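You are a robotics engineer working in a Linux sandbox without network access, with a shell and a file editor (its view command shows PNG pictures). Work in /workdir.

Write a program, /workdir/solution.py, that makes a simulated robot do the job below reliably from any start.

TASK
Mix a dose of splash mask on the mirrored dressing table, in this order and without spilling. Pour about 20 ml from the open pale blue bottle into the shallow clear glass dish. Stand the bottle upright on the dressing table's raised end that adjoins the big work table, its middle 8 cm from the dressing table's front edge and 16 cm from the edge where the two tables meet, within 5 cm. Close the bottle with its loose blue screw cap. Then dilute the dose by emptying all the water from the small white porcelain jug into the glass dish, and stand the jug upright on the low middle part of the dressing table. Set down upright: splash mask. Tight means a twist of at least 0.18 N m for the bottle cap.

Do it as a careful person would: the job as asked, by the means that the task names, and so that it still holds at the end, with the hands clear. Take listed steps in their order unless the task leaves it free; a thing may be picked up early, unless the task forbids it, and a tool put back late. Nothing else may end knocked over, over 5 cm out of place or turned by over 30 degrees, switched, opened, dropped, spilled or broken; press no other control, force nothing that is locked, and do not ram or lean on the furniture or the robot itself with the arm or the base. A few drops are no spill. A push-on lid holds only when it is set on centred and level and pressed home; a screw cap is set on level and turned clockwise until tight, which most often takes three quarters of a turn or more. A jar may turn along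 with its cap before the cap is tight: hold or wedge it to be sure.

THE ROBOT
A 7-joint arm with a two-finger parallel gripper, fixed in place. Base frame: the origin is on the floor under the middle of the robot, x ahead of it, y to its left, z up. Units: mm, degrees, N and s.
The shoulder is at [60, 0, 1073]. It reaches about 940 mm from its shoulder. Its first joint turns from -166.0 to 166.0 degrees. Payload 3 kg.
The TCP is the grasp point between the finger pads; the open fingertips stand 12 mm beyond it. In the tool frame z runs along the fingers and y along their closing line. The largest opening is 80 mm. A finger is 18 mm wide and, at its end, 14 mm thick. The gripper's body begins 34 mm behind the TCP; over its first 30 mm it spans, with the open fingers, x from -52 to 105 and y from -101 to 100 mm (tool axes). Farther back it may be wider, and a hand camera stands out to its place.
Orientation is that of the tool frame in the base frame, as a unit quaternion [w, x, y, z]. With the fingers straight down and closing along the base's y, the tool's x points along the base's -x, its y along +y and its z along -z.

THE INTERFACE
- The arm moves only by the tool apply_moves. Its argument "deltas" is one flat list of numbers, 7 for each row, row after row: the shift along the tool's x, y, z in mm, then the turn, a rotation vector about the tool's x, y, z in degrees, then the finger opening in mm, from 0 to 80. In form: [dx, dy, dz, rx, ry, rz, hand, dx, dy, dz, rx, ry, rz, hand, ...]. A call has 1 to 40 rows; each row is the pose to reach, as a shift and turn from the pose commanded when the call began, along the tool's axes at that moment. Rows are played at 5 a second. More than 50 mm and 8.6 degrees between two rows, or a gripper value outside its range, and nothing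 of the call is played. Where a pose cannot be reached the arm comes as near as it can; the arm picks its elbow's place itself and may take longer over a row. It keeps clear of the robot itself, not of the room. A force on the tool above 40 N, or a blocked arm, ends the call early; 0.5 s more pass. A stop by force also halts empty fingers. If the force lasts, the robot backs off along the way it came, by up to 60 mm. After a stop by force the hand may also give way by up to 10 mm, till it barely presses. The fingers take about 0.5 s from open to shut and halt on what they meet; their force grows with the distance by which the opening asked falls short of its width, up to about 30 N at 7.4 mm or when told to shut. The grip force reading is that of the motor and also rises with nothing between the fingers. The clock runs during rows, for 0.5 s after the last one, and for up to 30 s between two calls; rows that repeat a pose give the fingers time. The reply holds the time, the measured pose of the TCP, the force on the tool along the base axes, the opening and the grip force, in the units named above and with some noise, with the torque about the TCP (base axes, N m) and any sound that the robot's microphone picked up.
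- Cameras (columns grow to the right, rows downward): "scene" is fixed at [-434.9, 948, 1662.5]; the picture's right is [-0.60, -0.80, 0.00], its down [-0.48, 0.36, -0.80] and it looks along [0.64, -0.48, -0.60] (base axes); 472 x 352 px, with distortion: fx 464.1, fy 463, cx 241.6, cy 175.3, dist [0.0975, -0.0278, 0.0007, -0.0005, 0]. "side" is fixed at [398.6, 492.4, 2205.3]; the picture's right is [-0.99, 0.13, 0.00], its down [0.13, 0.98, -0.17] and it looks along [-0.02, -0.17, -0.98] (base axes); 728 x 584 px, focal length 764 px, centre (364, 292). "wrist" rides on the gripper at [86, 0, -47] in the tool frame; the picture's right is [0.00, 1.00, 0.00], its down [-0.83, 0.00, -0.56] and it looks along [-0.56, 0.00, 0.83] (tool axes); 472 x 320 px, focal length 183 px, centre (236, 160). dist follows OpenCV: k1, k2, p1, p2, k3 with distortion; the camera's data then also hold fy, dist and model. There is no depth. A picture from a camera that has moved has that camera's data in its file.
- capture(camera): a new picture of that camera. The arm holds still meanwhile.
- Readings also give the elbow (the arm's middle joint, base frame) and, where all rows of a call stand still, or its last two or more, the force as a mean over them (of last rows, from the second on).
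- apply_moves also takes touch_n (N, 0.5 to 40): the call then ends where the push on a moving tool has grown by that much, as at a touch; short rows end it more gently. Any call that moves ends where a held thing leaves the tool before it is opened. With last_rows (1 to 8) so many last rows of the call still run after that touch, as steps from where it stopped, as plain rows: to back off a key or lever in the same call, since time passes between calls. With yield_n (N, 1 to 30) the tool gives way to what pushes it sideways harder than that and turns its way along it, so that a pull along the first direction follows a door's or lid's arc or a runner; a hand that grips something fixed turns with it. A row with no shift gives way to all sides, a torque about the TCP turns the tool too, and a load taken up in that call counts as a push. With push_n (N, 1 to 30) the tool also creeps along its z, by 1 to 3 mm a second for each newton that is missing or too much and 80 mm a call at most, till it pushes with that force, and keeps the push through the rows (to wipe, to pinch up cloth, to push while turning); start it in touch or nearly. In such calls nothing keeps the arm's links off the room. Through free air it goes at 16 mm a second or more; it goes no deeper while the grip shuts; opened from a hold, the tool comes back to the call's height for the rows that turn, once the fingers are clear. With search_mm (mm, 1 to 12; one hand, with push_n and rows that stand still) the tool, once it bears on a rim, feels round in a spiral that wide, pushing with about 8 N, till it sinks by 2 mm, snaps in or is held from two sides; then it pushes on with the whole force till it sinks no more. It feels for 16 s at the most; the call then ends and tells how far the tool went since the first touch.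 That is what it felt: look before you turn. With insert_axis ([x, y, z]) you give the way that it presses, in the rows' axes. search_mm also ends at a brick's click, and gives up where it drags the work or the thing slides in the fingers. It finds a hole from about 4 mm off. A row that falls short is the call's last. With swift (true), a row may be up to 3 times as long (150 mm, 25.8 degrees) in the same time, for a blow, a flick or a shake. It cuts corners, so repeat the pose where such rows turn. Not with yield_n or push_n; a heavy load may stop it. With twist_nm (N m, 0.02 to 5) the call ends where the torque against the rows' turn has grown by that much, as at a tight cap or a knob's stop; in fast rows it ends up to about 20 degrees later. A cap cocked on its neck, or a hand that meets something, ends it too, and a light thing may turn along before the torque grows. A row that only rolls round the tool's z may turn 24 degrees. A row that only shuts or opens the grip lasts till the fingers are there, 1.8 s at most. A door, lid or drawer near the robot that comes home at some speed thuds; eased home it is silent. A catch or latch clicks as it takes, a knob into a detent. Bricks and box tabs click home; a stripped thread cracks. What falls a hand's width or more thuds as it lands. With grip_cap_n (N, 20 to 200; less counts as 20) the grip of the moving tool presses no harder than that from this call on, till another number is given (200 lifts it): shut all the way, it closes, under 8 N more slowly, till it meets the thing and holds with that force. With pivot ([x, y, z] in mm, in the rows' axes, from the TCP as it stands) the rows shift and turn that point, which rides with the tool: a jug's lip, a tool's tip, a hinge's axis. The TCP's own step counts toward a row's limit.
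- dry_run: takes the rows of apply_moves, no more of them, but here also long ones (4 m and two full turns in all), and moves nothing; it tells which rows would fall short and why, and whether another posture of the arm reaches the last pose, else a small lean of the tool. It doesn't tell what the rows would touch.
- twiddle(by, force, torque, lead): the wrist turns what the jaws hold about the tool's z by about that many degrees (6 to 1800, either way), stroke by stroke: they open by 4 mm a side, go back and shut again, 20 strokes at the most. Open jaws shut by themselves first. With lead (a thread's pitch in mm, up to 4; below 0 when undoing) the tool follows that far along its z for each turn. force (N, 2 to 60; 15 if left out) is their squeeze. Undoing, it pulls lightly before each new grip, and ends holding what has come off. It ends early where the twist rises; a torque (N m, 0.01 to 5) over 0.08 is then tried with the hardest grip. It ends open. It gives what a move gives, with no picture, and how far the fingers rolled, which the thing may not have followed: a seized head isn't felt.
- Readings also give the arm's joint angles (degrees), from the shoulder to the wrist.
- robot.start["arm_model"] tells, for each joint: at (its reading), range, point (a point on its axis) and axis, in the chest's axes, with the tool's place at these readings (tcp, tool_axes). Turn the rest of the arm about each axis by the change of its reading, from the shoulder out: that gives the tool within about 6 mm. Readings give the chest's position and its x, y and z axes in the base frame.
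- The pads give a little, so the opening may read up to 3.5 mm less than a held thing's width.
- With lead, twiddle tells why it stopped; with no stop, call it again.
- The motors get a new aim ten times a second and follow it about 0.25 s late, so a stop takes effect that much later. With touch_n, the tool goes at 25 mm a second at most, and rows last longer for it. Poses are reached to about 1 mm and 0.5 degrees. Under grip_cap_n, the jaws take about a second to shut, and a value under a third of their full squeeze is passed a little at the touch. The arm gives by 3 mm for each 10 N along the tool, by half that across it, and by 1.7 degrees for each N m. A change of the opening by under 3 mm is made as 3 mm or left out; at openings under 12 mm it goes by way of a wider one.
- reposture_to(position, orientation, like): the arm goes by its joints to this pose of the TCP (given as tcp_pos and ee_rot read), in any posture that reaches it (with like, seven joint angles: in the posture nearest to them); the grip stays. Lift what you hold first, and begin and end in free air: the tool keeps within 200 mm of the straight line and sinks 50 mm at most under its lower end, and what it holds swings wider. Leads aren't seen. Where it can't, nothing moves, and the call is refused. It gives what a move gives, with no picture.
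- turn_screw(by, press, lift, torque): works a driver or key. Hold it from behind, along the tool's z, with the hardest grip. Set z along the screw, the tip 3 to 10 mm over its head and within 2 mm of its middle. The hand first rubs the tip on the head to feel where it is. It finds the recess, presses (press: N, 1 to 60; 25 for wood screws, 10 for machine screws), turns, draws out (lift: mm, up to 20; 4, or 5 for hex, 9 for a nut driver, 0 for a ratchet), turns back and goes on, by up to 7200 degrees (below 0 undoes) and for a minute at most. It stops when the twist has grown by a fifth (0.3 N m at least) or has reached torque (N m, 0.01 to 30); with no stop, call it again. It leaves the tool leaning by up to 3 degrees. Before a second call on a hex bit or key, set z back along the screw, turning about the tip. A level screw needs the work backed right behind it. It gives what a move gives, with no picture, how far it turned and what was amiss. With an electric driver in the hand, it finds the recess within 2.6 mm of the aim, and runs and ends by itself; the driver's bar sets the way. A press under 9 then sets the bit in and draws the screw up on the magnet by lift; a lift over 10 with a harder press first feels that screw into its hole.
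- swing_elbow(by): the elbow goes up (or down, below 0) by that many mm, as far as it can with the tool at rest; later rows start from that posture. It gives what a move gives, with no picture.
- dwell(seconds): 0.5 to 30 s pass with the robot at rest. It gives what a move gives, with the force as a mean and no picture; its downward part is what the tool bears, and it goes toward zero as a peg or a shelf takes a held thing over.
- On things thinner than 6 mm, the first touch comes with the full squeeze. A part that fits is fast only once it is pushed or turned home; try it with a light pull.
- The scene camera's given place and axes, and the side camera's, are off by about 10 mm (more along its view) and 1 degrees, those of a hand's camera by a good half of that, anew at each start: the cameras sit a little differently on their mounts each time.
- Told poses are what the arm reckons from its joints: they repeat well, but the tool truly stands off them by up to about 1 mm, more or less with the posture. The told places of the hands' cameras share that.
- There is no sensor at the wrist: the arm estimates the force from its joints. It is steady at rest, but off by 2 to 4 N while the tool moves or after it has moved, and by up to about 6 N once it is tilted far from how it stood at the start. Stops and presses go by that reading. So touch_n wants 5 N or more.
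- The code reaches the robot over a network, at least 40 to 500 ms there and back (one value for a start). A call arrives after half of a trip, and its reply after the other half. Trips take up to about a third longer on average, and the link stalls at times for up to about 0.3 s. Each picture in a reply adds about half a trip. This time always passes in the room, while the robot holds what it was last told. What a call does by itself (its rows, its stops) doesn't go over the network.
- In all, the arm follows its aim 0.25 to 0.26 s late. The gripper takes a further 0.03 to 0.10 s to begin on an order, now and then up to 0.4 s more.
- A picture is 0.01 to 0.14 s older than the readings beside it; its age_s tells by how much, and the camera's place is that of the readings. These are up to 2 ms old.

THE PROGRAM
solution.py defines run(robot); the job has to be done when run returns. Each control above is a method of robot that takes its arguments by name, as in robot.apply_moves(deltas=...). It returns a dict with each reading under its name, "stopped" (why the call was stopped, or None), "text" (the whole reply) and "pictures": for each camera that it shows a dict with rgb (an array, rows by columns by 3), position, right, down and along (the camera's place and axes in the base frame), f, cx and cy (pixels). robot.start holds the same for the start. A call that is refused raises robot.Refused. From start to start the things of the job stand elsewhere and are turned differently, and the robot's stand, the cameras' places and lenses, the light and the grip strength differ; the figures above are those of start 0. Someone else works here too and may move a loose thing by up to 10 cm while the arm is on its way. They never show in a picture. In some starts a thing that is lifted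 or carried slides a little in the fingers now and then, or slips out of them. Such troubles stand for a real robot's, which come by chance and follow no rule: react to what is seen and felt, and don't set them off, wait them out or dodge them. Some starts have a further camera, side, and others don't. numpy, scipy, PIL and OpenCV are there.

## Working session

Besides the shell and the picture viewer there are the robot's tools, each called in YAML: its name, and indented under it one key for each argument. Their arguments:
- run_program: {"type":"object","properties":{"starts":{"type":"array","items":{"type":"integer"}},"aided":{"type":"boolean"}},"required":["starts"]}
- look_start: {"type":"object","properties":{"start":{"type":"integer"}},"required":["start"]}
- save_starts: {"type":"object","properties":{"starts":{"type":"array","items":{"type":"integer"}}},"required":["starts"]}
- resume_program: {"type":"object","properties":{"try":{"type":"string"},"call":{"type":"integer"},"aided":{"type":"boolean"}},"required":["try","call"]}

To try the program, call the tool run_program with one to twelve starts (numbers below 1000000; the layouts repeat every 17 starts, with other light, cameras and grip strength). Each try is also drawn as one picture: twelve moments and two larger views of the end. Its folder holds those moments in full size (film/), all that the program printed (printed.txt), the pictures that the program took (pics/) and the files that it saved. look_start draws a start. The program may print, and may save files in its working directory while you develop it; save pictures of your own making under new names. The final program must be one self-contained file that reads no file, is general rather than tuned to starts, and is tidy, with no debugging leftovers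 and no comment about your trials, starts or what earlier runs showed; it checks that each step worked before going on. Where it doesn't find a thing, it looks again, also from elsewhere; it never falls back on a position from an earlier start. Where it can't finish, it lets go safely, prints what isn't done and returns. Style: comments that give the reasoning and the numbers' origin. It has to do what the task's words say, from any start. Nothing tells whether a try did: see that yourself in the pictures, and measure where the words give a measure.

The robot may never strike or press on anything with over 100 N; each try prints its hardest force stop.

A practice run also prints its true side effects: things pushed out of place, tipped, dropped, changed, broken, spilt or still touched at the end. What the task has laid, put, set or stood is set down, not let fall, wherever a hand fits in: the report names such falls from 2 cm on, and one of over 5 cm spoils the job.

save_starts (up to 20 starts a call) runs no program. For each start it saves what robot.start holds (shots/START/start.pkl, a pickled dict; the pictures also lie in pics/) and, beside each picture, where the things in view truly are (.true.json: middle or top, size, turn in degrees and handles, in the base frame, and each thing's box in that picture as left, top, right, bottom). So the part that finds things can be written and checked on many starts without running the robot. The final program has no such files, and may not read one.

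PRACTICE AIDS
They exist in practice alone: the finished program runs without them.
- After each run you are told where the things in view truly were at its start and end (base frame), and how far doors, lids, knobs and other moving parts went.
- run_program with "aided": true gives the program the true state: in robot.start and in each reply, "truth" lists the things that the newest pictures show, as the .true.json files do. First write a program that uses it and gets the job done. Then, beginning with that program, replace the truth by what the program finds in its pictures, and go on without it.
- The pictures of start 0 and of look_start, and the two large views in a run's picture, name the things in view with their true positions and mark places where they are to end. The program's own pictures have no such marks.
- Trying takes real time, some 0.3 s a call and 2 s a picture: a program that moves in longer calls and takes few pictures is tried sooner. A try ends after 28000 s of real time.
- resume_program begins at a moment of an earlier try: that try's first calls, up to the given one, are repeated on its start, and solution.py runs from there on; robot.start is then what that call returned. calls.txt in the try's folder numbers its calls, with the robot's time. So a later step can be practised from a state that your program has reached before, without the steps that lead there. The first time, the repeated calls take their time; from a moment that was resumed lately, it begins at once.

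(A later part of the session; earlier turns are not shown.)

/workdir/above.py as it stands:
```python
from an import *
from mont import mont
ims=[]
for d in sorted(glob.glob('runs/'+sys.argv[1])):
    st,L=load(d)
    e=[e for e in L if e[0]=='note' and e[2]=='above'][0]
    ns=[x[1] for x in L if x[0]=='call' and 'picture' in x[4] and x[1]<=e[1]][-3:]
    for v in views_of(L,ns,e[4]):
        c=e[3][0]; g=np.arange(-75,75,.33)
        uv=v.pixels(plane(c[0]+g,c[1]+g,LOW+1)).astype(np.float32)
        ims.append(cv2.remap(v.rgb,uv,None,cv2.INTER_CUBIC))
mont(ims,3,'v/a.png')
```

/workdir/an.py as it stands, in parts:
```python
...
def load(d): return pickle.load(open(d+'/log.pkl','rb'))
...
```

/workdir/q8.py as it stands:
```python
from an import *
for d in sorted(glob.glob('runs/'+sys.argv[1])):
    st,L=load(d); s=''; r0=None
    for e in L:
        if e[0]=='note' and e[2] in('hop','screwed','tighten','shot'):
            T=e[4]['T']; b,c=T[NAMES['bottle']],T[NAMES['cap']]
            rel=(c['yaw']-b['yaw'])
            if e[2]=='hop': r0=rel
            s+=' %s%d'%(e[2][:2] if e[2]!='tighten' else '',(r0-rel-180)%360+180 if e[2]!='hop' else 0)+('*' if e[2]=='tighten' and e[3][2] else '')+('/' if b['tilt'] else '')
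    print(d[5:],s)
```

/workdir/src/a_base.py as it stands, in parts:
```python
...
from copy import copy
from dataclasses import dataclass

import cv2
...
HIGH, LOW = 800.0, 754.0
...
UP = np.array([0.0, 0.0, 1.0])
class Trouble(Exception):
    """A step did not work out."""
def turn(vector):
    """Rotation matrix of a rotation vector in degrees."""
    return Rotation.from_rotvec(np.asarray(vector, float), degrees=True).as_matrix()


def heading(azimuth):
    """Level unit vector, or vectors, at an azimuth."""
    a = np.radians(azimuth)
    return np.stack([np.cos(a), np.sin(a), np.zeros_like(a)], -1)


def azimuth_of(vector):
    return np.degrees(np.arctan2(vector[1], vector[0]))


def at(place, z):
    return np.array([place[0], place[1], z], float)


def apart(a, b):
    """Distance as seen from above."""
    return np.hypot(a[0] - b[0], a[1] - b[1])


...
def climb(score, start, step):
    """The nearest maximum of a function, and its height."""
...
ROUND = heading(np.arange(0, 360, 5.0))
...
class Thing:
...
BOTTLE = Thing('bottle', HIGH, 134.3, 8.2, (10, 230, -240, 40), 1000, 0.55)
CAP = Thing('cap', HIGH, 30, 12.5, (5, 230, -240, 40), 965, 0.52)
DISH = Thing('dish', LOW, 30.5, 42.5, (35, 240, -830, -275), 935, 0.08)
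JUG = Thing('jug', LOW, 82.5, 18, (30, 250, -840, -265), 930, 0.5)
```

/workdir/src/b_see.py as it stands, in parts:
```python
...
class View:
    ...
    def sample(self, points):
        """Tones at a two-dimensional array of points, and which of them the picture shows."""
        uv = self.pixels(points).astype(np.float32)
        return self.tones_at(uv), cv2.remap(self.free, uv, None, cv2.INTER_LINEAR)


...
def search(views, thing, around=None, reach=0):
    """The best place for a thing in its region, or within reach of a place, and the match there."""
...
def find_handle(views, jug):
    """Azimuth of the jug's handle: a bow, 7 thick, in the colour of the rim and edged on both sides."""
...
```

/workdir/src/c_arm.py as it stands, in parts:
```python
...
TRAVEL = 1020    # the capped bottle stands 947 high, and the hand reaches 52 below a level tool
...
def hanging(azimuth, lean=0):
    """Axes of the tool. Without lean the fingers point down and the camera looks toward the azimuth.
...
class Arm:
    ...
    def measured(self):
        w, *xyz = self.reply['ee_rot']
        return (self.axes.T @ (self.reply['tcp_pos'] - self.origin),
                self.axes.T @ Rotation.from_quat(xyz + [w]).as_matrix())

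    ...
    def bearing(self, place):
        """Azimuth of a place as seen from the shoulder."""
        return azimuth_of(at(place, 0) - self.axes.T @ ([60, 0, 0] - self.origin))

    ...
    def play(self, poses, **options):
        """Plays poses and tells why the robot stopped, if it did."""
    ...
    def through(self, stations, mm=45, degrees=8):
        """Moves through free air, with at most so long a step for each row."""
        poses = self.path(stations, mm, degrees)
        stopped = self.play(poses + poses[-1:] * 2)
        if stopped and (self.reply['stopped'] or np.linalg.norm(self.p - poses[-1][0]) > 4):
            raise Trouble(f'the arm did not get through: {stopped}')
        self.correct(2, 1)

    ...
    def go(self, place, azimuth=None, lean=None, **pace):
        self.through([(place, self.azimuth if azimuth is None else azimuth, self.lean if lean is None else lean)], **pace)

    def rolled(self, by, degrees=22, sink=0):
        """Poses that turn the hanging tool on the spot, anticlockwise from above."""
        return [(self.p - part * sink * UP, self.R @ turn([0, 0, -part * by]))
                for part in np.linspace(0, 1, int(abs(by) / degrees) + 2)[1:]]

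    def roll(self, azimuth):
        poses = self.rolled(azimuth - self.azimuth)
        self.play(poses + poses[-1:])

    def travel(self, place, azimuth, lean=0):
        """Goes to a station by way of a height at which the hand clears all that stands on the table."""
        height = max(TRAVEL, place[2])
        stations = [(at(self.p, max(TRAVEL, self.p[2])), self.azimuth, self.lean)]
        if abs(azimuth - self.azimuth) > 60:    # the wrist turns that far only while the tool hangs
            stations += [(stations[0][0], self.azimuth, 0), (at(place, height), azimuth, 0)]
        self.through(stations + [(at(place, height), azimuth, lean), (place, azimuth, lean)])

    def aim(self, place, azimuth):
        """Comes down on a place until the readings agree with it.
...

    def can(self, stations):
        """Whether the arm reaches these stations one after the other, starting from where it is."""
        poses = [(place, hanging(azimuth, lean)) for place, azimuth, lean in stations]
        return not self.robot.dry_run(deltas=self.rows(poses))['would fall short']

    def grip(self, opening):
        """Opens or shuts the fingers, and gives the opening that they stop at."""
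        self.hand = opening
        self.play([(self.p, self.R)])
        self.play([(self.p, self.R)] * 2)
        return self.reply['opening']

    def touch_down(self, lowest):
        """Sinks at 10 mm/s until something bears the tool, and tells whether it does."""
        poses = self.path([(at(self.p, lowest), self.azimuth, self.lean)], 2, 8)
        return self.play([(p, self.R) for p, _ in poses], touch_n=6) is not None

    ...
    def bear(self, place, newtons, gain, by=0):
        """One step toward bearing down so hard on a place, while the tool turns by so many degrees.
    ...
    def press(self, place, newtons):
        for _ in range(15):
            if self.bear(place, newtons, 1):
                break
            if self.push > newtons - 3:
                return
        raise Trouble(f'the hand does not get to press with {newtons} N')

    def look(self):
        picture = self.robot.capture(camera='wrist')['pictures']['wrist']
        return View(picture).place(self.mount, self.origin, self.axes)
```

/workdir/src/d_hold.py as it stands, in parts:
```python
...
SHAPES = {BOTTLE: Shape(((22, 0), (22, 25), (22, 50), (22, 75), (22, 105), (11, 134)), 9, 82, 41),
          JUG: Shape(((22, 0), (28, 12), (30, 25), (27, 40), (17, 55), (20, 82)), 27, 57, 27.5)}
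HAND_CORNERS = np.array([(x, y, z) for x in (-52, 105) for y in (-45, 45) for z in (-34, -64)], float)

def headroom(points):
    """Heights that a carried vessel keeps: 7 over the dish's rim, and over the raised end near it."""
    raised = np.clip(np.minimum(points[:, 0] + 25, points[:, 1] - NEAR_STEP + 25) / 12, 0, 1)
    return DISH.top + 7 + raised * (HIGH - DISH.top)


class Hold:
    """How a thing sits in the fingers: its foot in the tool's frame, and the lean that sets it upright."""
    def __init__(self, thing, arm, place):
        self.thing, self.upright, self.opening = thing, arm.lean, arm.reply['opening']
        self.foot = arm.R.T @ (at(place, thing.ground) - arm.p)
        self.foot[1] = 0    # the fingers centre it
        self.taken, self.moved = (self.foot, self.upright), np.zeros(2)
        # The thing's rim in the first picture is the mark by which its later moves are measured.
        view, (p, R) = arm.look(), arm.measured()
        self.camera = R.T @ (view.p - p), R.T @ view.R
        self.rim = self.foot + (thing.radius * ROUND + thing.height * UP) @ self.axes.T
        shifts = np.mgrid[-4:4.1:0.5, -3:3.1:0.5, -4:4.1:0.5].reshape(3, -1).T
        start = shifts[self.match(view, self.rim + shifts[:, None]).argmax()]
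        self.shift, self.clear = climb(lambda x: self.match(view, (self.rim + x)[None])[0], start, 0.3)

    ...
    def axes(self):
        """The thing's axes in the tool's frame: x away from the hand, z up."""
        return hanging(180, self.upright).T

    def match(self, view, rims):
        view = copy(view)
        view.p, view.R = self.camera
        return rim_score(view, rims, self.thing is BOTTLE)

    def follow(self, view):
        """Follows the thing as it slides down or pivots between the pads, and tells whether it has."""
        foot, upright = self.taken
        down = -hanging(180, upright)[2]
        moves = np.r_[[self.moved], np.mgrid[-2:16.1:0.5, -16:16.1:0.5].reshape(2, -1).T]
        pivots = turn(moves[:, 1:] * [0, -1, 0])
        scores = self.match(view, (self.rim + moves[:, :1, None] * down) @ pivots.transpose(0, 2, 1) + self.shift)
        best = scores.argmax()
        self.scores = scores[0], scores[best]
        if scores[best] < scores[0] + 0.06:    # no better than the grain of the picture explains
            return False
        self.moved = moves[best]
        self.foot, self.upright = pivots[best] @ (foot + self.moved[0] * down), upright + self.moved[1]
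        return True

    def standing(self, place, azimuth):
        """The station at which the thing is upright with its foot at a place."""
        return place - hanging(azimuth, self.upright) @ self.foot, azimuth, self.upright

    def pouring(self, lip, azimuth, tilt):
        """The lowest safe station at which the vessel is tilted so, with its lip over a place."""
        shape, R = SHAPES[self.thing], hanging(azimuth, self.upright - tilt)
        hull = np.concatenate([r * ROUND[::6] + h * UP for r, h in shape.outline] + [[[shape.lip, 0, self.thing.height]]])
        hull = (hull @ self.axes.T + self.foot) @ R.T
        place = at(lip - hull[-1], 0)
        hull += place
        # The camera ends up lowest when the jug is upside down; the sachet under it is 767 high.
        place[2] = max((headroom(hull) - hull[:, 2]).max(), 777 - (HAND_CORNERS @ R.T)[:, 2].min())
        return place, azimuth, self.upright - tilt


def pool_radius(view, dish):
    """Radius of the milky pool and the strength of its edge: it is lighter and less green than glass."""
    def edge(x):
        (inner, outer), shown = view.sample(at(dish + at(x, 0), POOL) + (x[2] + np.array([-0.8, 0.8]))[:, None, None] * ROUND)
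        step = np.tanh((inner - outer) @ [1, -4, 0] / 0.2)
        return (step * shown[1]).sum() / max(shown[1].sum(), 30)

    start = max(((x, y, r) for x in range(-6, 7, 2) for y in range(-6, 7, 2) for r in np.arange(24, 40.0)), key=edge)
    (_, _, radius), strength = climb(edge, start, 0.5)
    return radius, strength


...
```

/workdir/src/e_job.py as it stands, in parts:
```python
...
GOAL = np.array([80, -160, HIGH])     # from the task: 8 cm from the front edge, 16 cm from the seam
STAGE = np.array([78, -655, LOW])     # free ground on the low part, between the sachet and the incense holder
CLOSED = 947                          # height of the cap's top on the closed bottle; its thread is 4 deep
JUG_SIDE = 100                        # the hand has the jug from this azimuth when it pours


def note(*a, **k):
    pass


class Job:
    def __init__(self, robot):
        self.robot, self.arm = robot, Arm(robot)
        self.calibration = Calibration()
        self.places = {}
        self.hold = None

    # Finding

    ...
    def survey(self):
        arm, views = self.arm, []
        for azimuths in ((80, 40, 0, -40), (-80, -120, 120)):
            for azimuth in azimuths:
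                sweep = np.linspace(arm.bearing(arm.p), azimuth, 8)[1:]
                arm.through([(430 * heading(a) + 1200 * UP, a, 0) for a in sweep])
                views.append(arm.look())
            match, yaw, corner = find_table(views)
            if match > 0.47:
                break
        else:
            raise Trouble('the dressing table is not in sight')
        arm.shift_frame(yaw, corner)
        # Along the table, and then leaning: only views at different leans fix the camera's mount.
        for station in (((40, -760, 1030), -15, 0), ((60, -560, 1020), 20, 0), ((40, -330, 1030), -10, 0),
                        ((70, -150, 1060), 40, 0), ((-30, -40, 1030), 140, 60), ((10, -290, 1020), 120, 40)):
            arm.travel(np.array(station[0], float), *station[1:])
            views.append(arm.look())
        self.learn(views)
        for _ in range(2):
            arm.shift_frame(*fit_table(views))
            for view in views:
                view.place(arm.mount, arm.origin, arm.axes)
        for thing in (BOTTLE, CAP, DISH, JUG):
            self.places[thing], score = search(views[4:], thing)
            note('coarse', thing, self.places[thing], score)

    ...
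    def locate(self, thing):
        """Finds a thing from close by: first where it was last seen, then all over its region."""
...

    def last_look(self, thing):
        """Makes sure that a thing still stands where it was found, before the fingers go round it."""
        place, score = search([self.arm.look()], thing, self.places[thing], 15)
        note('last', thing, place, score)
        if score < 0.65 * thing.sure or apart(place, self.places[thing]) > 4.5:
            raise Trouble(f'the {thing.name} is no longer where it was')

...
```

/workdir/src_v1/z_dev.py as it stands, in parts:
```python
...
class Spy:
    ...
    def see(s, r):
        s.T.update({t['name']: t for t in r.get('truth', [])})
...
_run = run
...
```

View /workdir/v/a.png

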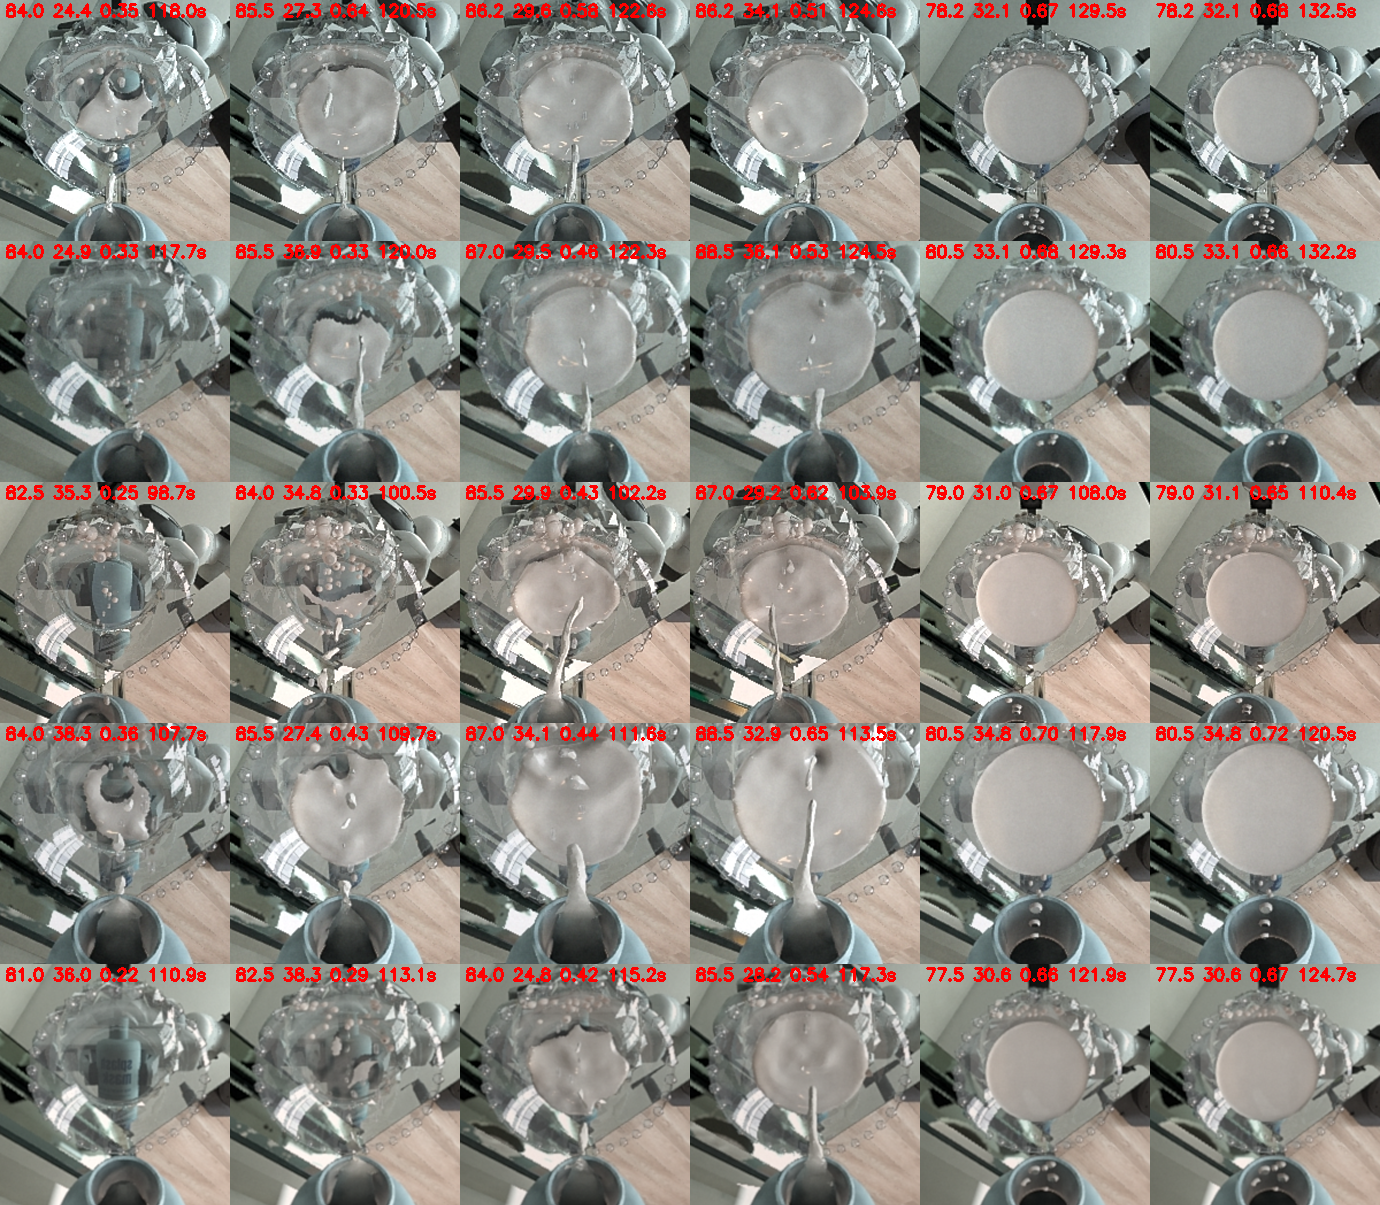

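```bash
cd /workdir && sed -i 's/g=np.arange(-75,75,.33)/g=np.arange(-75,75,.4)/' above.py && python above.py '030_start[027]'
```

```text
(no output)
```

View /workdir/v/a.png

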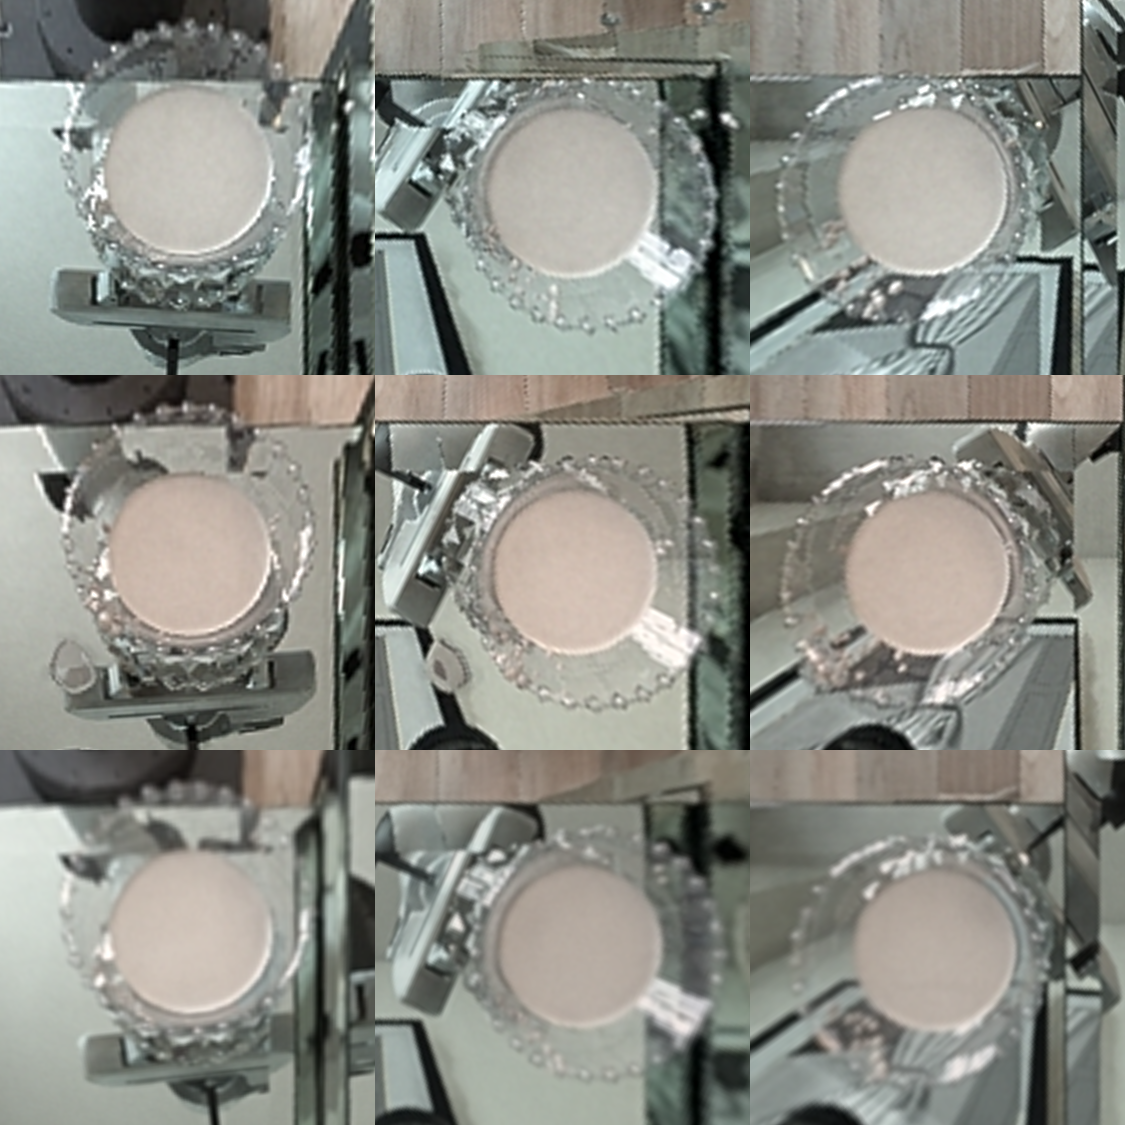

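```bash
cd /workdir && python - <<'E'
from an import *
for d in sorted(glob.glob('runs/02[078]*')):
    st,L=load(d)
    sc=[e[3][0] for e in L if e[0]=='note' and e[2]=='screwed']
    t=[e[3] for e in L if e[0]=='note' and e[2]=='tighten']
    if t: print(d[5:],np.round(sc,1),'z %.1f %.1f'%(t[0][1][2],t[-1][1][2]),len(t),' '.join('%.0f'%x[0][2] if not x[2] else 'X' for x in t)[:110], 'side %.1f'%np.mean([np.hypot(*x[0][:2]) for x in t]))
E
python q8.py '02[078]*' | cut -c1-170 | tail -14
```

```text
Traceback (most recent call last):
  File "<stdin>", line 6, in <module>
  File "<stdin>", line 6, in <genexpr>
ValueError: The truth value of an array with more than one element is ambiguous. Use a.any() or a.all()
Traceback (most recent call last):
  File "/workdir/q8.py", line 9, in <module>
    s+=' %s%d'%(e[2][:2] if e[2]!='tighten' else '',(r0-rel-180)%360+180 if e[2]!='hop' else 0)+('*' if e[2]=='tighten' and e[3][2] else '')+('/' if b['tilt'] else '')
                                                                                                                            ~~~~^^^
ValueError: The truth value of an array with more than one element is ambiguous. Use a.any() or a.all()
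```

```bash
cd /workdir && python - <<'E'
from an import *
for d in sorted(glob.glob('runs/02[78]*')):
    st,L=load(d)
    sc=[e[3][0] for e in L if e[0]=='note' and e[2]=='screwed']
    t=[e[3] for e in L if e[0]=='note' and e[2]=='tighten']
    if t: print(d[5:],np.round(sc,1),'z %.1f %.1f'%(t[0][1][2],t[-1][1][2]),len(t),' '.join('%.0f'%x[0][2] if not x[2] else 'X' for x in t)[:100], 'side %.1f'%np.mean([np.hypot(*x[0][:2]) for x in t]))
E
python q8.py '02[78]*' | cut -c1-170 | tail -14
```

```text
027_start1 [937.1 935.5] z 959.9 959.7 6 X 36 X 36 36 X side 1.6
027_start2 [937.4 935.5] z 959.3 959.0 6 35 36 38 38 38 38 side 2.1
027_start3 [937.4 935.6] z 959.1 959.6 8 34 X 35 38 X 37 38 X side 3.3
027_start5 [937.5 935.5] z 959.1 958.8 6 37 36 37 38 38 39 side 2.1
027_start6 [937.3 935.9] z 958.9 959.0 6 36 35 40 36 38 37 side 3.0
027_start7 [937.5 935. ] z 959.4 959.2 10 36 36 38 X 37 36 38 39 40 40 side 2.6
028_start10 [937.3 935.9] z 959.4 959.1 30 36 36 35 39 38 38 38 36 39 39 36 39 37 38 36 39 38 38 38 41 36 39 38 38 37 38 39 39 38 37 side 1.6
028_start11 [937.3 936.1] z 959.5 959.1 43 37 38 38 38 37 36 37 37 38 38 37 38 X 33 34 37 37 40 36 36 37 36 36 38 39 3 8 15 23 25 29 30 33 36 3 side 1.6
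028_start12 [937.4 935.9] z 958.4 958.2 43 35 38 38 38 38 37 38 37 38 37 36 37 X 37 36 38 38 39 37 39 37 38 39 39 37 39 37 38 39 38 38 38 39 39 side 1.8
028_start13 [938.3 936.5] z 959.4 959.2 30 34 36 36 37 36 37 36 38 40 37 36 39 38 39 37 38 41 39 38 38 37 39 39 39 38 38 39 39 37 37 side 1.2
028_start8 [937.3 935.5] z 959.1 959.2 30 36 35 36 38 37 36 36 38 39 38 39 37 38 39 37 39 37 39 38 40 36 37 40 38 36 37 39 41 38 38 side 1.4
028_start9 [936.7 936. ] z 959.2 959.1 47 36 36 38 37 37 37 38 39 38 38 X 35 37 37 36 37 X 36 36 38 38 38 4 10 18 23 25 31 32 34 34 34 36 36 3 side 2.3
027_start1  ho0 sc239 sc337 348* 350 351* 350 351 351*
027_start2  ho0 sc234 sc338 350 351 352 352 351 351 sh352
027_start3  ho0 sc234 sc336 345 349* 349 350 350* 350 351 350*
027_start5  ho0 sc237/ sc337 348 350 350 350 351 351 sh351
027_start6  ho0 sc234 sc337 348 348 349/ 348 350 350 sh350
027_start7  ho0 sc224 sc336/ 346 349 350 351* 351 351 350 350 351 351 sh350
028_start10  ho0 sc230 sc336 339 341 343 346 348 350 350 350 351 350 350 350 351 351 351 351 351 351 351 351 351 351 351 351 351 351 351 351 351 351 sh351
028_start11  ho0/ sc227 sc337 340 343 344 348 349 349 349 349 350 350 350 351 351* 351 351 351 351 351 351 351 351 351 351 350 351 351 351 351 351 352 351 352 351 352 351
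028_start12  ho0 sc239 sc338 340 343 345 348 348 348 349 351 351 351 351 351 351* 352 351 351 351 351 351 351 351 352 352 352 352 351 352 352 352 352 352 352 352 352 352 
028_start13  ho0 sc234 sc337 340 343 345 347 349 349 349 350 350 350 350 350 350 350 350 350 351 350 350 351 350 351 350 350 351 351 351 351 351 351 sh351
028_start8  ho0 sc238 sc337 340 342 344 348 347 349 348 349 349 351 350 350 350 350 350 350 350 350 350 350 350 350 350 350 350 350 350 351 351 351 sh351
028_start9  ho0 sc236 sc338 340 342 345 347 350 351 351 351 351 351 351* 351 351 352 351 351 351* 351 351 351 351 351 352 352 352 352 351 351 351 351 351 351 351 351 351 
```

```bash
cd /workdir && cp -r src src_v2 && python - <<'E'
s=open('src/a_base.py').read()
s=s.replace("from dataclasses import dataclass\n","from dataclasses import dataclass, replace\n")
s=s.replace("""JUG = Thing('jug', LOW, 82.5, 18, (30, 250, -840, -265), 930, 0.5)
""","""JUG = Thing('jug', LOW, 82.5, 18, (30, 250, -840, -265), 930, 0.5)
# Once there is a pool in the dish, that is the easier thing to see.
POOL = replace(DISH, height=12, radius=33, sure=0.4)
CLOSED = replace(BOTTLE, height=147, radius=CAP.radius, sure=0.45)
""")
open('src/a_base.py','w').write(s)

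s=open('src/c_arm.py').read()
s=s[:s.index('    def can(self')]+s[s.index('    def grip(self'):]
open('src/c_arm.py','w').write(s)

s=open('src/b_see.py').read()
s+='''

def find_pool(view, dish):
    """Radius of the milky pool, and how clear (up to 1) its edge is: it is lighter and less green than glass."""
    def edge(x):
        (inner, outer), shown = view.sample(at(dish + at(x, 0), POOL.top) + (x[2] + np.array([[[-0.8]], [[0.8]]])) * ROUND)
        step = np.tanh((inner - outer) @ [1, -4, 0] / 0.2)
        return (step * shown[1]).sum() / max(shown[1].sum(), 30)

    start = max(((x, y, r) for x in range(-4, 5, 2) for y in range(-4, 5, 2) for r in np.arange(24, 42.0)), key=edge)
    (_, _, radius), clear = climb(edge, start, 0.5)
    return radius, clear
'''
open('src/b_see.py','w').write(s)

s=open('src/d_hold.py').read()
s=s[:s.index('def pool_radius')].rstrip()+'\n\n\n'
old=s[s.index('    def follow('):]
new='''    def follow(self, view):
        """Follows the thing as it slides down or pivots between the pads."""
        foot, upright = self.taken
        down = -hanging(180, upright)[2]
        moves = np.r_[[self.moved], np.mgrid[-2:32.1:0.5, -20:20.1:0.5].reshape(2, -1).T]
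        pivots = turn(moves[:, 1:] * [0, -1, 0])
        scores = self.match(view, (self.rim + moves[:, :1, None] * down) @ pivots.transpose(0, 2, 1) + self.shift)
        best = scores.argmax()
        self.scores = scores[0], scores[best]  # dev
        seen = scores[best] > 0.68 * self.clear
        if seen and scores[best] > scores[0] + 0.06:    # more than the grain of the picture explains
            self.moved = moves[best]
            self.foot, self.upright = pivots[best] @ (foot + self.moved[0] * down), upright + self.moved[1]
        self.firm = seen and self.moved[0] < 8 and abs(self.moved[1]) < 15

    def standing(self, place, azimuth):
        """The station at which the thing is upright with its foot at a place.

        Past a lean of 85 the wrist would come down on the table, so what is left of a pivot stays.
        """
        lean = min(self.upright, 85)
        return place - hanging(azimuth, lean) @ self.foot, azimuth, lean

    def pouring(self, lip, azimuth, tilt):
        """The lowest safe station at which the vessel is tilted so, with its lip over a place."""
        shape, R = SHAPES[self.thing], hanging(azimuth, self.upright - tilt)
        hull = np.concatenate([r * ROUND[::6] + h * UP for r, h in shape.outline] + [[[shape.lip, 0, self.thing.height]]])
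        hull = (hull @ self.axes.T + self.foot) @ R.T
        place = at(lip - hull[-1], 0)
        hull += place
        # While the vessel can still slide along its axis it keeps more room. When it pours it keeps little.
        room = np.interp(tilt, [45, 72], [28, 6])
        # The camera ends up lowest when the jug is upside down; the sachet under it is 767 high.
        place[2] = max((skyline(hull) + room - hull[:, 2]).max(), 777 - (HAND_CORNERS @ R.T)[:, 2].min())
        return place, azimuth, self.upright - tilt


'''
s=s.replace(old,new)
s=s.replace('''def headroom(points):
    """Heights that a carried vessel keeps: 7 over the dish's rim, and over the raised end near it."""''','''def skyline(points):
    """Heights that a carried vessel has to stay over: that of the dish's rim, and of the raised end near it."""''').replace('DISH.top + 7 + raised','DISH.top + raised')
s=s.replace("self.taken, self.moved = (self.foot, self.upright), np.zeros(2)","self.taken, self.moved, self.firm = (self.foot, self.upright), np.zeros(2), True")
open('src/d_hold.py','w').write(s)

s=open('src/e_job.py').read()
head=s[:s.index('    def last_look(')]
head=head.replace('''CLOSED = 947                          # height of the cap's top on the closed bottle; its thread is 4 deep
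JUG_SIDE = 100                        # the hand has the jug from this azimuth when it pours
''','''BOTTLE_SIDE, JUG_SIDE = 135, 100      # where the hand is, seen from the vessel, as pouring begins
DOSE = 20
# Radius of the pool in the dish, and the millilitres that make it so wide.
GAUGE = (24, 27, 30.8, 33.2, 35, 41), (3, 6.5, 13.3, 20, 25, 50)
''')
head=head.replace('''        self.places = {}
        self.hold = None
''','''        self.places = {}
        self.hold = None
        self.dish, self.dose = DISH, 0
''')
head=head.replace('self.places[thing]','self.places[thing.name]')
tail='''    def confirm(self, thing, views):
        """Makes sure that a thing still stands where it was found."""
        place, score = search(views, thing, self.places[thing.name], 15)
        note('last', thing, place, score)
        if score < (0.35 if thing is DISH else 0.65) * thing.sure or apart(place, self.places[thing.name]) > 5:
            raise Trouble(f'the {thing.name} is no longer where it was')

    # Taking and setting down

    def take(self, thing, width):
        """Shuts the fingers and checks by their opening that they have the thing."""
        opening = self.arm.grip(0)
        note('take', thing, opening)
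        if abs(opening - width) > 3:
            raise Trouble(f'the fingers shut to {opening} mm on the {thing.name}')
        self.hold = Hold(thing, self.arm, self.places[thing.name])

    def take_from_above(self, thing, azimuth, depth, width):
        arm, place = self.arm, self.places[thing.name]
        arm.hand = width + 26
        arm.roll(azimuth)
        arm.go(at(place, thing.top + 30), azimuth, 0)
        self.confirm(thing, [arm.look()])
        arm.aim(at(place, thing.top - depth), azimuth)
        self.take(thing, width)
        self.lift(10)

    def take_from_side(self, thing, azimuth, lean):
        arm, shape = self.arm, SHAPES[thing]
        along = hanging(azimuth, lean)[:, 2]
        # The jug's neck is taken short of its axis, which keeps the fingertips out of the water's way.
        grasp = self.places[thing.name] + shape.waist * UP + (8 * heading(azimuth) if thing is JUG else 0)
        arm.hand = shape.width + 30
        arm.travel(grasp - 85 * along, azimuth, lean)
        for gap in (45, 0):
            self.confirm(thing, [arm.look()])
            arm.go(grasp - gap * along, azimuth, lean, mm=15)
        self.take(thing, shape.width)
        self.lift(42)

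    def lift(self, height):
        self.arm.go(self.arm.p + height * UP, mm=8)
        self.check_hold()

    def watch_hold(self):
        """Takes a picture, makes sure that the thing is still held, and follows it if it has slid."""
        arm, hold = self.arm, self.hold
        view = arm.look()
        if arm.reply['opening'] < hold.opening - 10:
            self.places[hold.thing.name], self.hold = at(arm.p, hold.thing.ground), None
            raise Trouble(f'the {hold.thing.name} has slipped out')
        if hold.upright > 45:    # from above, the fingers hide too much of the rim
            hold.follow(view)
        note('hold', hold, view, *arm.measured(), arm.reply['opening'], hold.moved, getattr(hold, 'scores', 0), hold.clear)
        return view

    def check_hold(self):
        view = self.watch_hold()
        if not self.hold.firm:
            raise Trouble(f'the {self.hold.thing.name} has slid too far in the fingers')
        return view

    def set_down(self, place, azimuth):
        """Carries the held thing over a place, sets it down by touch, lets go and backs off."""
        arm, hold = self.arm, self.hold
        arm.go(at(hold.standing(place, azimuth)[0], arm.p[2]), azimuth, mm=20, degrees=6)
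        self.watch_hold()
        for _ in range(3):
            spot, _, lean = hold.standing(place, azimuth)
            arm.go(at(spot, min(arm.p[2], spot[2] + 35)), azimuth, lean, mm=15)
            if not arm.touch_down(spot[2] - 15):
                raise Trouble(f'nothing bears the {hold.thing.name}')
            note('touched', arm.p[2] - spot[2])
            # A touch that comes early is either a thing that has slid, or the force reading's drift.
            if arm.p[2] < spot[2] + 5:
                break
            self.watch_hold()
        self.places[hold.thing.name] = at(arm.p + arm.R @ hold.foot, hold.thing.ground)
        self.let_go()

    def let_go(self):
        """Opens the fingers and draws them back along their length."""
        arm = self.arm
        arm.grip(min(80, max(arm.reply['opening'] + 28, 60)))
        self.hold = None
        arm.go(arm.p - 60 * arm.R[:, 2], mm=15)

    def free_hand(self):
        """After trouble: stands what is held on a safe place, upright, and gets the hand clear."""
        arm, hold = self.arm, self.hold
        if hold is None:
            if arm.p[2] < TRAVEL - 5:
                self.let_go()
            return
        place, azimuth = self.places[hold.thing.name], arm.azimuth
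        if apart(arm.p, place) > 25:
            if hold.thing is BOTTLE:
                place, azimuth = GOAL, BOTTLE_SIDE
            spot, _, lean = hold.standing(place + 50 * UP, azimuth)
            height = max(arm.p[2], spot[2])
            # Between the jug's place and the dish, the hand would swing into the standing bottle.
            arm.through([(at(arm.p, height), arm.azimuth, arm.lean),
                         (at(arm.p if hold.thing is BOTTLE else spot, height), azimuth, lean)], mm=20, degrees=5)
        self.set_down(place, azimuth)

    # The steps

    def fetch_bottle(self):
        self.locate(BOTTLE)
        # Near the books the hand has to come more squarely, or its left end would meet them.
        self.take_from_side(BOTTLE, np.interp(self.places['bottle'][0], [185, 205], [150, 165]), 75)

    def pour_dose(self):
        """Pours in dips, and gauges the pool whenever it has come to rest."""
        arm = self.arm
        self.locate(self.dish)
        self.fetch_bottle()
        hold, dish = self.hold, self.places['dish']

        def tilted(tilt):
            # The stream lands up to 20 ahead of the lip, and drips fall up to 30 behind it.
            return hold.pouring(dish - 3 * heading(BOTTLE_SIDE), BOTTLE_SIDE, tilt)

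        def tilt_through(*tilts):
            arm.through([tilted(tilt) for tilt in tilts], mm=20, degrees=5)
            return self.check_hold()

        arm.go(at(tilted(0)[0], arm.p[2]), BOTTLE_SIDE, mm=20, degrees=5)
        self.check_hold()
        views = [tilt_through(10, 20, 30, 40, 50), tilt_through(60), tilt_through(70)]
        note('dish', DISH, *search(views, self.dish, dish, 110))
        self.confirm(self.dish, views)
        tilt = 80.0
        while self.dose < DOSE - 1.5:
            if tilt > 105:
                raise Trouble(f'the bottle gives no more than {self.dose:.0f} ml')
            moved = hold.moved
            arm.go(*tilted(tilt), degrees=1.3)
            self.watch_hold()
            if hold.moved is moved:
                self.robot.dwell(seconds=1.5)
            arm.go(*tilted(tilt - 5), degrees=2)
            self.robot.dwell(seconds=1.5)
            radius, clear = find_pool(self.check_hold(), dish)
            if clear > 0.5:
                self.dose, self.dish = np.interp(radius, *GAUGE), replace(POOL, radius=radius)
            note('pool', tilt, radius, clear, self.dose)
            # A degree more lets out 4.5 ml, and a dip to the same tilt again still gives 1.5.
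            tilt += np.clip((DOSE - self.dose - 1.5) / 4.5, 0.1, 1.5)
        print(f'poured {self.dose:.0f} ml')
        arm.through([tilted(tilt) for tilt in range(70, -1, -10)], mm=20, degrees=5)

    def stand_bottle(self):
        if self.hold:
            self.watch_hold()
            self.arm.go(*self.hold.standing(at(self.arm.p, HIGH + 35), BOTTLE_SIDE), mm=15)
            self.set_down(GOAL, BOTTLE_SIDE)
        self.locate(BOTTLE)
        if apart(self.places['bottle'], GOAL) > 30:
            self.fetch_bottle()
            self.set_down(GOAL, BOTTLE_SIDE)
            self.locate(BOTTLE)

    def put_cap_on(self):
        arm = self.arm
        self.locate(CAP)
        cap = self.places['cap']
        # The hand is thinnest opposite the camera, so that side faces the bottle.
        lowest = arm.bearing(cap) - 105
        azimuth = (azimuth_of(self.places['bottle'] - cap) - lowest + 25) % 360 + lowest - 25
        self.take_from_above(CAP, np.clip(azimuth, lowest, lowest + 300), 11, 24.8)
        hold = self.hold
        arm.go(at(arm.p, 990), mm=20)
        self.check_hold()
        self.locate(BOTTLE)
        mouth = at(self.places['bottle'], BOTTLE.top)
        azimuth = arm.bearing(mouth) + 190
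        arm.roll(azimuth)
        self.check_hold()
        # The cap has about a millimetre of play. On the neck it sinks by 13; on the rim it does not.
        for hop in [np.zeros(3)] + [r * heading(a) for r, n in ((1.1, 6), (2.2, 12)) for a in np.arange(n) * 360 / n]:
            place = hold.standing(mouth + hop, azimuth)[0]
            arm.aim(place + 4 * UP, azimuth)
            arm.touch_down(place[2] - 25)
            note('hop', hop, arm.p - place)
            if arm.p[2] < place[2] - 5:
                break
        else:
            raise Trouble('the cap does not go onto the neck')
        self.places['bottle'], self.hold = at(arm.p + arm.R @ hold.foot, HIGH), None

    def screw_cap(self):
        """The thread takes a turn, which is two strokes of the wrist. Pressing keeps the bottle from turning along."""
        arm, bottle = self.arm, self.places['bottle']
        azimuth = arm.bearing(bottle) + 190
        for _ in range(2):
            if arm.hand:
                arm.roll(azimuth)
                arm.aim(at(bottle, CLOSED.top - 10), azimuth)
                if abs(arm.grip(0) - 2 * CAP.radius) > 3:
                    raise Trouble('the cap is not between the fingers')
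            arm.press(bottle, 11)
            arm.play(arm.rolled(-240, 12, sink=2.5))
            arm.go(at(bottle, arm.measured()[0][2]), lean=0)
            note('screwed', arm.p[2], arm.reply['force'])
            arm.grip(45)
        arm.go(at(bottle, CLOSED.top + 28), mm=15)

    def tighten_cap(self):
        """Turns the cap with the fingertips on its top, bearing down nearly as hard as the arm allows.

        The bottle's foot holds 0.0055 N m for each newton, which makes 0.2 N m. A grip from the
        side would slide down the cap under that load. The cap yields by 14 degrees in all, so
        after 66 the bottle has long been turning along, and the twist is the most that there is.
        """
        arm, bottle = self.arm, self.places['bottle']
        azimuth, turned = arm.bearing(bottle) + 130, 0
        arm.roll(azimuth)
        arm.grip(15)
        for _ in range(8):
            arm.aim(at(bottle, CLOSED.top + 19), azimuth)
            arm.press(bottle, 35)
            height = arm.measured()[0][2] - 12    # of the fingertips
            if abs(height - CLOSED.top) > 2.5:
                raise Trouble(f'the top of the cap is at {height:.0f}, so it is not screwed home')
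            while turned < 66 and not arm.bear(bottle, 38, 0.5, -3):
                turned += 3
                note('tighten', arm.reply['force'], arm.measured()[0], None)
            arm.go(at(bottle, CLOSED.top + 12), lean=0, mm=4)
            arm.go(at(bottle, CLOSED.top + 30))
            if turned >= 66:
                note('shot', arm.look())
                return
        raise Trouble('the arm does not keep up the push that makes the cap tight')

    def fetch_jug(self):
        """Brings the jug onto free ground with its spout toward the dish, and takes it by the neck there."""
        arm = self.arm
        for _ in range(4):
            views = self.locate(JUG)
            jug = self.places['jug']
            handle = find_handle(views, jug)
            note('handle', handle)
            swing = (JUG_SIDE - handle + 180) % 360 - 180
            if apart(jug, STAGE) < 20 and abs(swing) < 10:
                return self.take_from_side(JUG, JUG_SIDE - swing, 78)
            # The fingers close across the handle's line, with the camera on or opposite the handle's side.
            middle = arm.bearing(jug) + 45
            start = (handle + swing / 2 - middle + 90) % 180 + middle - 90 - swing / 2
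            self.take_from_above(JUG, start, 6.5, 36.5)
            # Along the front edge the way is free.
            arm.through([self.hold.standing(at(spot, LOW + 10), start) for spot in ((70, jug[1]), STAGE)], mm=15)
            self.places['jug'] = STAGE
            self.set_down(STAGE, start + swing)
        raise Trouble('the jug does not stay where it is put')

    def empty_jug(self):
        arm = self.arm
        self.locate(self.dish)
        self.fetch_jug()
        hold, dish = self.hold, self.places['dish']

        def tilted(tilt):
            # The jug tilts as it comes, so that the hand is overhead by the time it is near the bottle.
            # The stream's reach is greatest at first, when the jug is fullest.
            short = np.interp(tilt, [0, 20, 40, 55, 65, 75, 90, 140], [-260, -190, -120, -60, -25, -5, 4, 0])
            return hold.pouring(dish + short * heading(JUG_SIDE), JUG_SIDE, tilt)

        for tilts in ((0, 20), (40, 55), (65, 75)):
            arm.through([tilted(tilt) for tilt in tilts], mm=20, degrees=5)
            view = self.check_hold()
        self.confirm(self.dish, [view])
        # The water leaves between 100 and 140 degrees.
        for tilt in range(80, 151, 10):
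            arm.through([tilted(tilt - 5), tilted(tilt)], degrees=1.3)
            self.watch_hold()
        self.robot.dwell(seconds=3)
        self.watch_hold()
        for tilts in ((140, 120, 105, 90, 75, 65), (55, 40, 20, 0)):
            arm.through([tilted(tilt) for tilt in tilts], mm=20, degrees=5)
            view = self.watch_hold()
            note('pool', tilts[-1], *find_pool(view, dish))

    def stand_jug(self):
        if self.hold:
            self.set_down(STAGE, JUG_SIDE)
        self.locate(JUG)

    def look_over(self):
        self.locate(CLOSED)
        if apart(self.places['bottle'], GOAL) > 45:
            raise Trouble('the bottle is not at its place')
        self.arm.go(at(self.arm.p, TRAVEL + 30))


def run(robot):
    job = Job(robot)
    steps = [(job.survey, 'finding the table'), (job.pour_dose, 'pouring the dose'),
             (job.stand_bottle, 'standing the bottle at its place'), (job.put_cap_on, 'putting the cap on'),
             (job.screw_cap, 'screwing it down'), (job.tighten_cap, 'making it tight'),
             (job.empty_jug, 'emptying the jug'), (job.stand_jug, 'standing the jug'), (job.look_over, 'the last check')]
    failures = 0
    while steps and failures < 3:
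        try:
            steps[0][0]()
            steps, failures = steps[1:], 0
        except (Trouble, robot.Refused) as trouble:
            print(f'trouble with {steps[0][1]}: {trouble}')
            note('trouble', str(trouble))
            failures += 1
            for _ in range(2):
                try:
                    job.free_hand()
                    break
                except (Trouble, robot.Refused) as more:
                    print(f'trouble with freeing the hand: {more}')
    print('not done: ' + ', '.join(name for _, name in steps) if steps else 'done')
'''
open('src/e_job.py','w').write(head+tail)
E
cat > src/x_dry.py <<'E'

def DEV(robot):
    """Everything but the pours (the vessels are tilted to 70 only)."""
    global find_pool, POOL, replace
    find_pool = lambda v, d: (33, 1)
    replace = lambda thing, **k: DISH
    _p = Hold.pouring
    Hold.pouring = lambda s, lip, az, t: _p(s, lip, az, min(t, 70))
    _run(robot)
E
./mk.sh z_dev.py
```

```text
(no output)
```

run_program:
  starts: [3,14]
  aided: true

```text
start 3: the program ran to its end; ended at 557 s after 334 calls; force stops 0; side effects: none; picture: runs/031_start3/film.png
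truly, at the start (base frame, mm): splash mask bottle middle [385.0, 591.0, 867.0], turned 107.0 degrees; crystal dish middle [402.0, 466.0, 770.0], turned 38.0 degrees; dressing table book end top [247.0, 601.0, 800.0], turned -135.0 degrees; small porcelain jug middle [728.0, 123.0, 795.0], turned 52.0 degrees; dressing table top top [629.0, 375.0, 754.0], turned -135.0 degrees; bottle cap middle [205.0, 629.0, 815.0], turned -135.0 degrees
truly, at the end (base frame, mm): splash mask bottle middle [273.0, 570.0, 867.0], turned -101.0 degrees; crystal dish middle [402.0, 466.0, 770.0], turned 38.0 degrees; dressing table book end top [247.0, 601.0, 800.0], turned -135.0 degrees; small porcelain jug middle [616.0, 222.0, 795.0], turned -35.0 degrees; dressing table top top [629.0, 375.0, 754.0], turned -135.0 degrees; bottle cap middle [273.0, 570.0, 932.0], turned -33.0 degrees; jar lid middle [352.0, 660.0, 829.0], turned -45.0 degrees; small glass jar middle [352.0, 660.0, 816.0], turned -45.0 degrees; book cover middle [423.0, 762.0, 886.0], turned to -0.0 degrees (shut 0.0, open 175.0); black hardback book middle [422.0, 761.0, 878.0], turned -135.0 degrees; green hardback book middle [412.0, 770.0, 852.0], turned -135.0 degrees; jar lid middle [159.0, 781.0, 839.0], turned -45.0 degrees; gold bead bracelet middle [520.0, 624.0, 839.0], turned -95.0 degrees; beige paperback book middle [412.0, 772.0, 825.0], turned -135.0 degrees; clay mask jar middle [159.0, 781.0, 821.0], turned -45.0 degrees; white paperback book middle [406.0, 770.0, 809.0], turned -134.0 degrees
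truly, parts that move: dressing table top right drawer slides from 0 (shut) to 273 (open) mm: 0 at the start, 0 to 0 on the way, 0 at the end; floss case lid turns from 0 (shut) to 115 (open) degrees: -0 at the start, -0 to -0 on the way, -0 at the end; book cover turns from 0 (shut) to 175 (open) degrees: -0 at the start, -0 to -0 on the way, -0 at the end; dressing table top left drawer slides from 0 (shut) to 273 (open) mm: 0 at the start, 0 to 0 on the way, 0 at the end; jewelry box top drawer slides from 0 (shut) to 95 (open) mm: 0 at the start, 0 to 0 on the way, 0 at the end; dressing table wide drawer slides from 0 (shut) to 257 (open) mm: 0 at the start, 0 to 0 on the way, 0 at the end
trouble with pouring the dose: the bottle has slid too far in the fingers
poured 20 ml
done

start 14: the program ran to its end; ended at 230 s after 144 calls; force stops 0; side effects: none; picture: runs/031_start14/film.png
truly, at the start (base frame, mm): splash mask bottle middle [651.0, 202.0, 867.0], turned 12.0 degrees; crystal dish middle [537.0, 96.0, 770.0], turned -79.0 degrees; dressing table book end top [550.0, 300.0, 800.0], turned 180.0 degrees; small porcelain jug middle [524.0, -241.0, 795.0], turned -6.0 degrees; dressing table top top [660.0, -130.0, 754.0], turned 180.0 degrees; bamboo stirrer middle [491.0, 510.0, 803.0], turned 3.0 degrees
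truly, at the end (base frame, mm): splash mask bottle middle [547.0, 263.0, 867.0], turned -3.0 degrees; crystal dish middle [537.0, 96.0, 770.0], turned -79.0 degrees; dressing table book end top [550.0, 300.0, 800.0], turned 180.0 degrees; small porcelain jug middle [524.0, -241.0, 795.0], turned -6.0 degrees; dressing table top top [660.0, -130.0, 754.0], turned 180.0 degrees; bottle cap middle [540.0, 350.0, 815.0], turned 180.0 degrees; jar lid middle [666.0, 268.0, 829.0], turned -90.0 degrees; jar lid middle [615.0, 490.0, 839.0], turned -90.0 degrees; small glass jar middle [666.0, 268.0, 816.0], turned -90.0 degrees; clay mask jar middle [615.0, 490.0, 821.0], turned -90.0 degrees; bamboo stirrer middle [491.0, 510.0, 803.0], turned 3.0 degrees; book cover middle [788.0, 289.0, 886.0], turned to -0.0 degrees (shut 0.0, open 175.0); black hardback book middle [786.0, 289.0, 878.0], turned 180.0 degrees; green hardback book middle [786.0, 303.0, 852.0], turned -180.0 degrees; mask brush middle [480.0, 565.0, 804.0], turned -4.0 degrees; beige paperback book middle [787.0, 304.0, 825.0], turned 179.0 degrees
truly, parts that move: dressing table top right drawer slides from 0 (shut) to 273 (open) mm: 0 at the start, 0 to 0 on the way, 0 at the end; dressing table wide drawer slides from 0 (shut) to 257 (open) mm: 0 at the start, 0 to 0 on the way, 0 at the end; floss case lid turns from 0 (shut) to 115 (open) degrees: -0 at the start, -0 to -0 on the way, -0 at the end; book cover turns from 0 (shut) to 175 (open) degrees: -0 at the start, -0 to -0 on the way, -0 at the end; dressing table top left drawer slides from 0 (shut) to 273 (open) mm: 0 at the start, 0 to 0 on the way, 0 at the end; jewelry box top drawer slides from 0 (shut) to 95 (open) mm: 0 at the start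, 0 to 0 on the way, 0 at the end
poured 21 ml
trouble with standing the bottle at its place: the arm did not get through: a pose is out of reach
trouble with freeing the hand: the arm did not get through: a pose is out of reach
trouble with freeing the hand: the arm did not get through: a pose is out of reach
trouble with putting the cap on: the arm did not get through: a pose is out of reach
trouble with putting the cap on: the arm did not get through: a pose is out of reach
trouble with putting the cap on: the arm did not get through: a pose is out of reach
not done: putting the cap on, screwing it down, making it tight, emptying the jug, standing the jug, the last check
```

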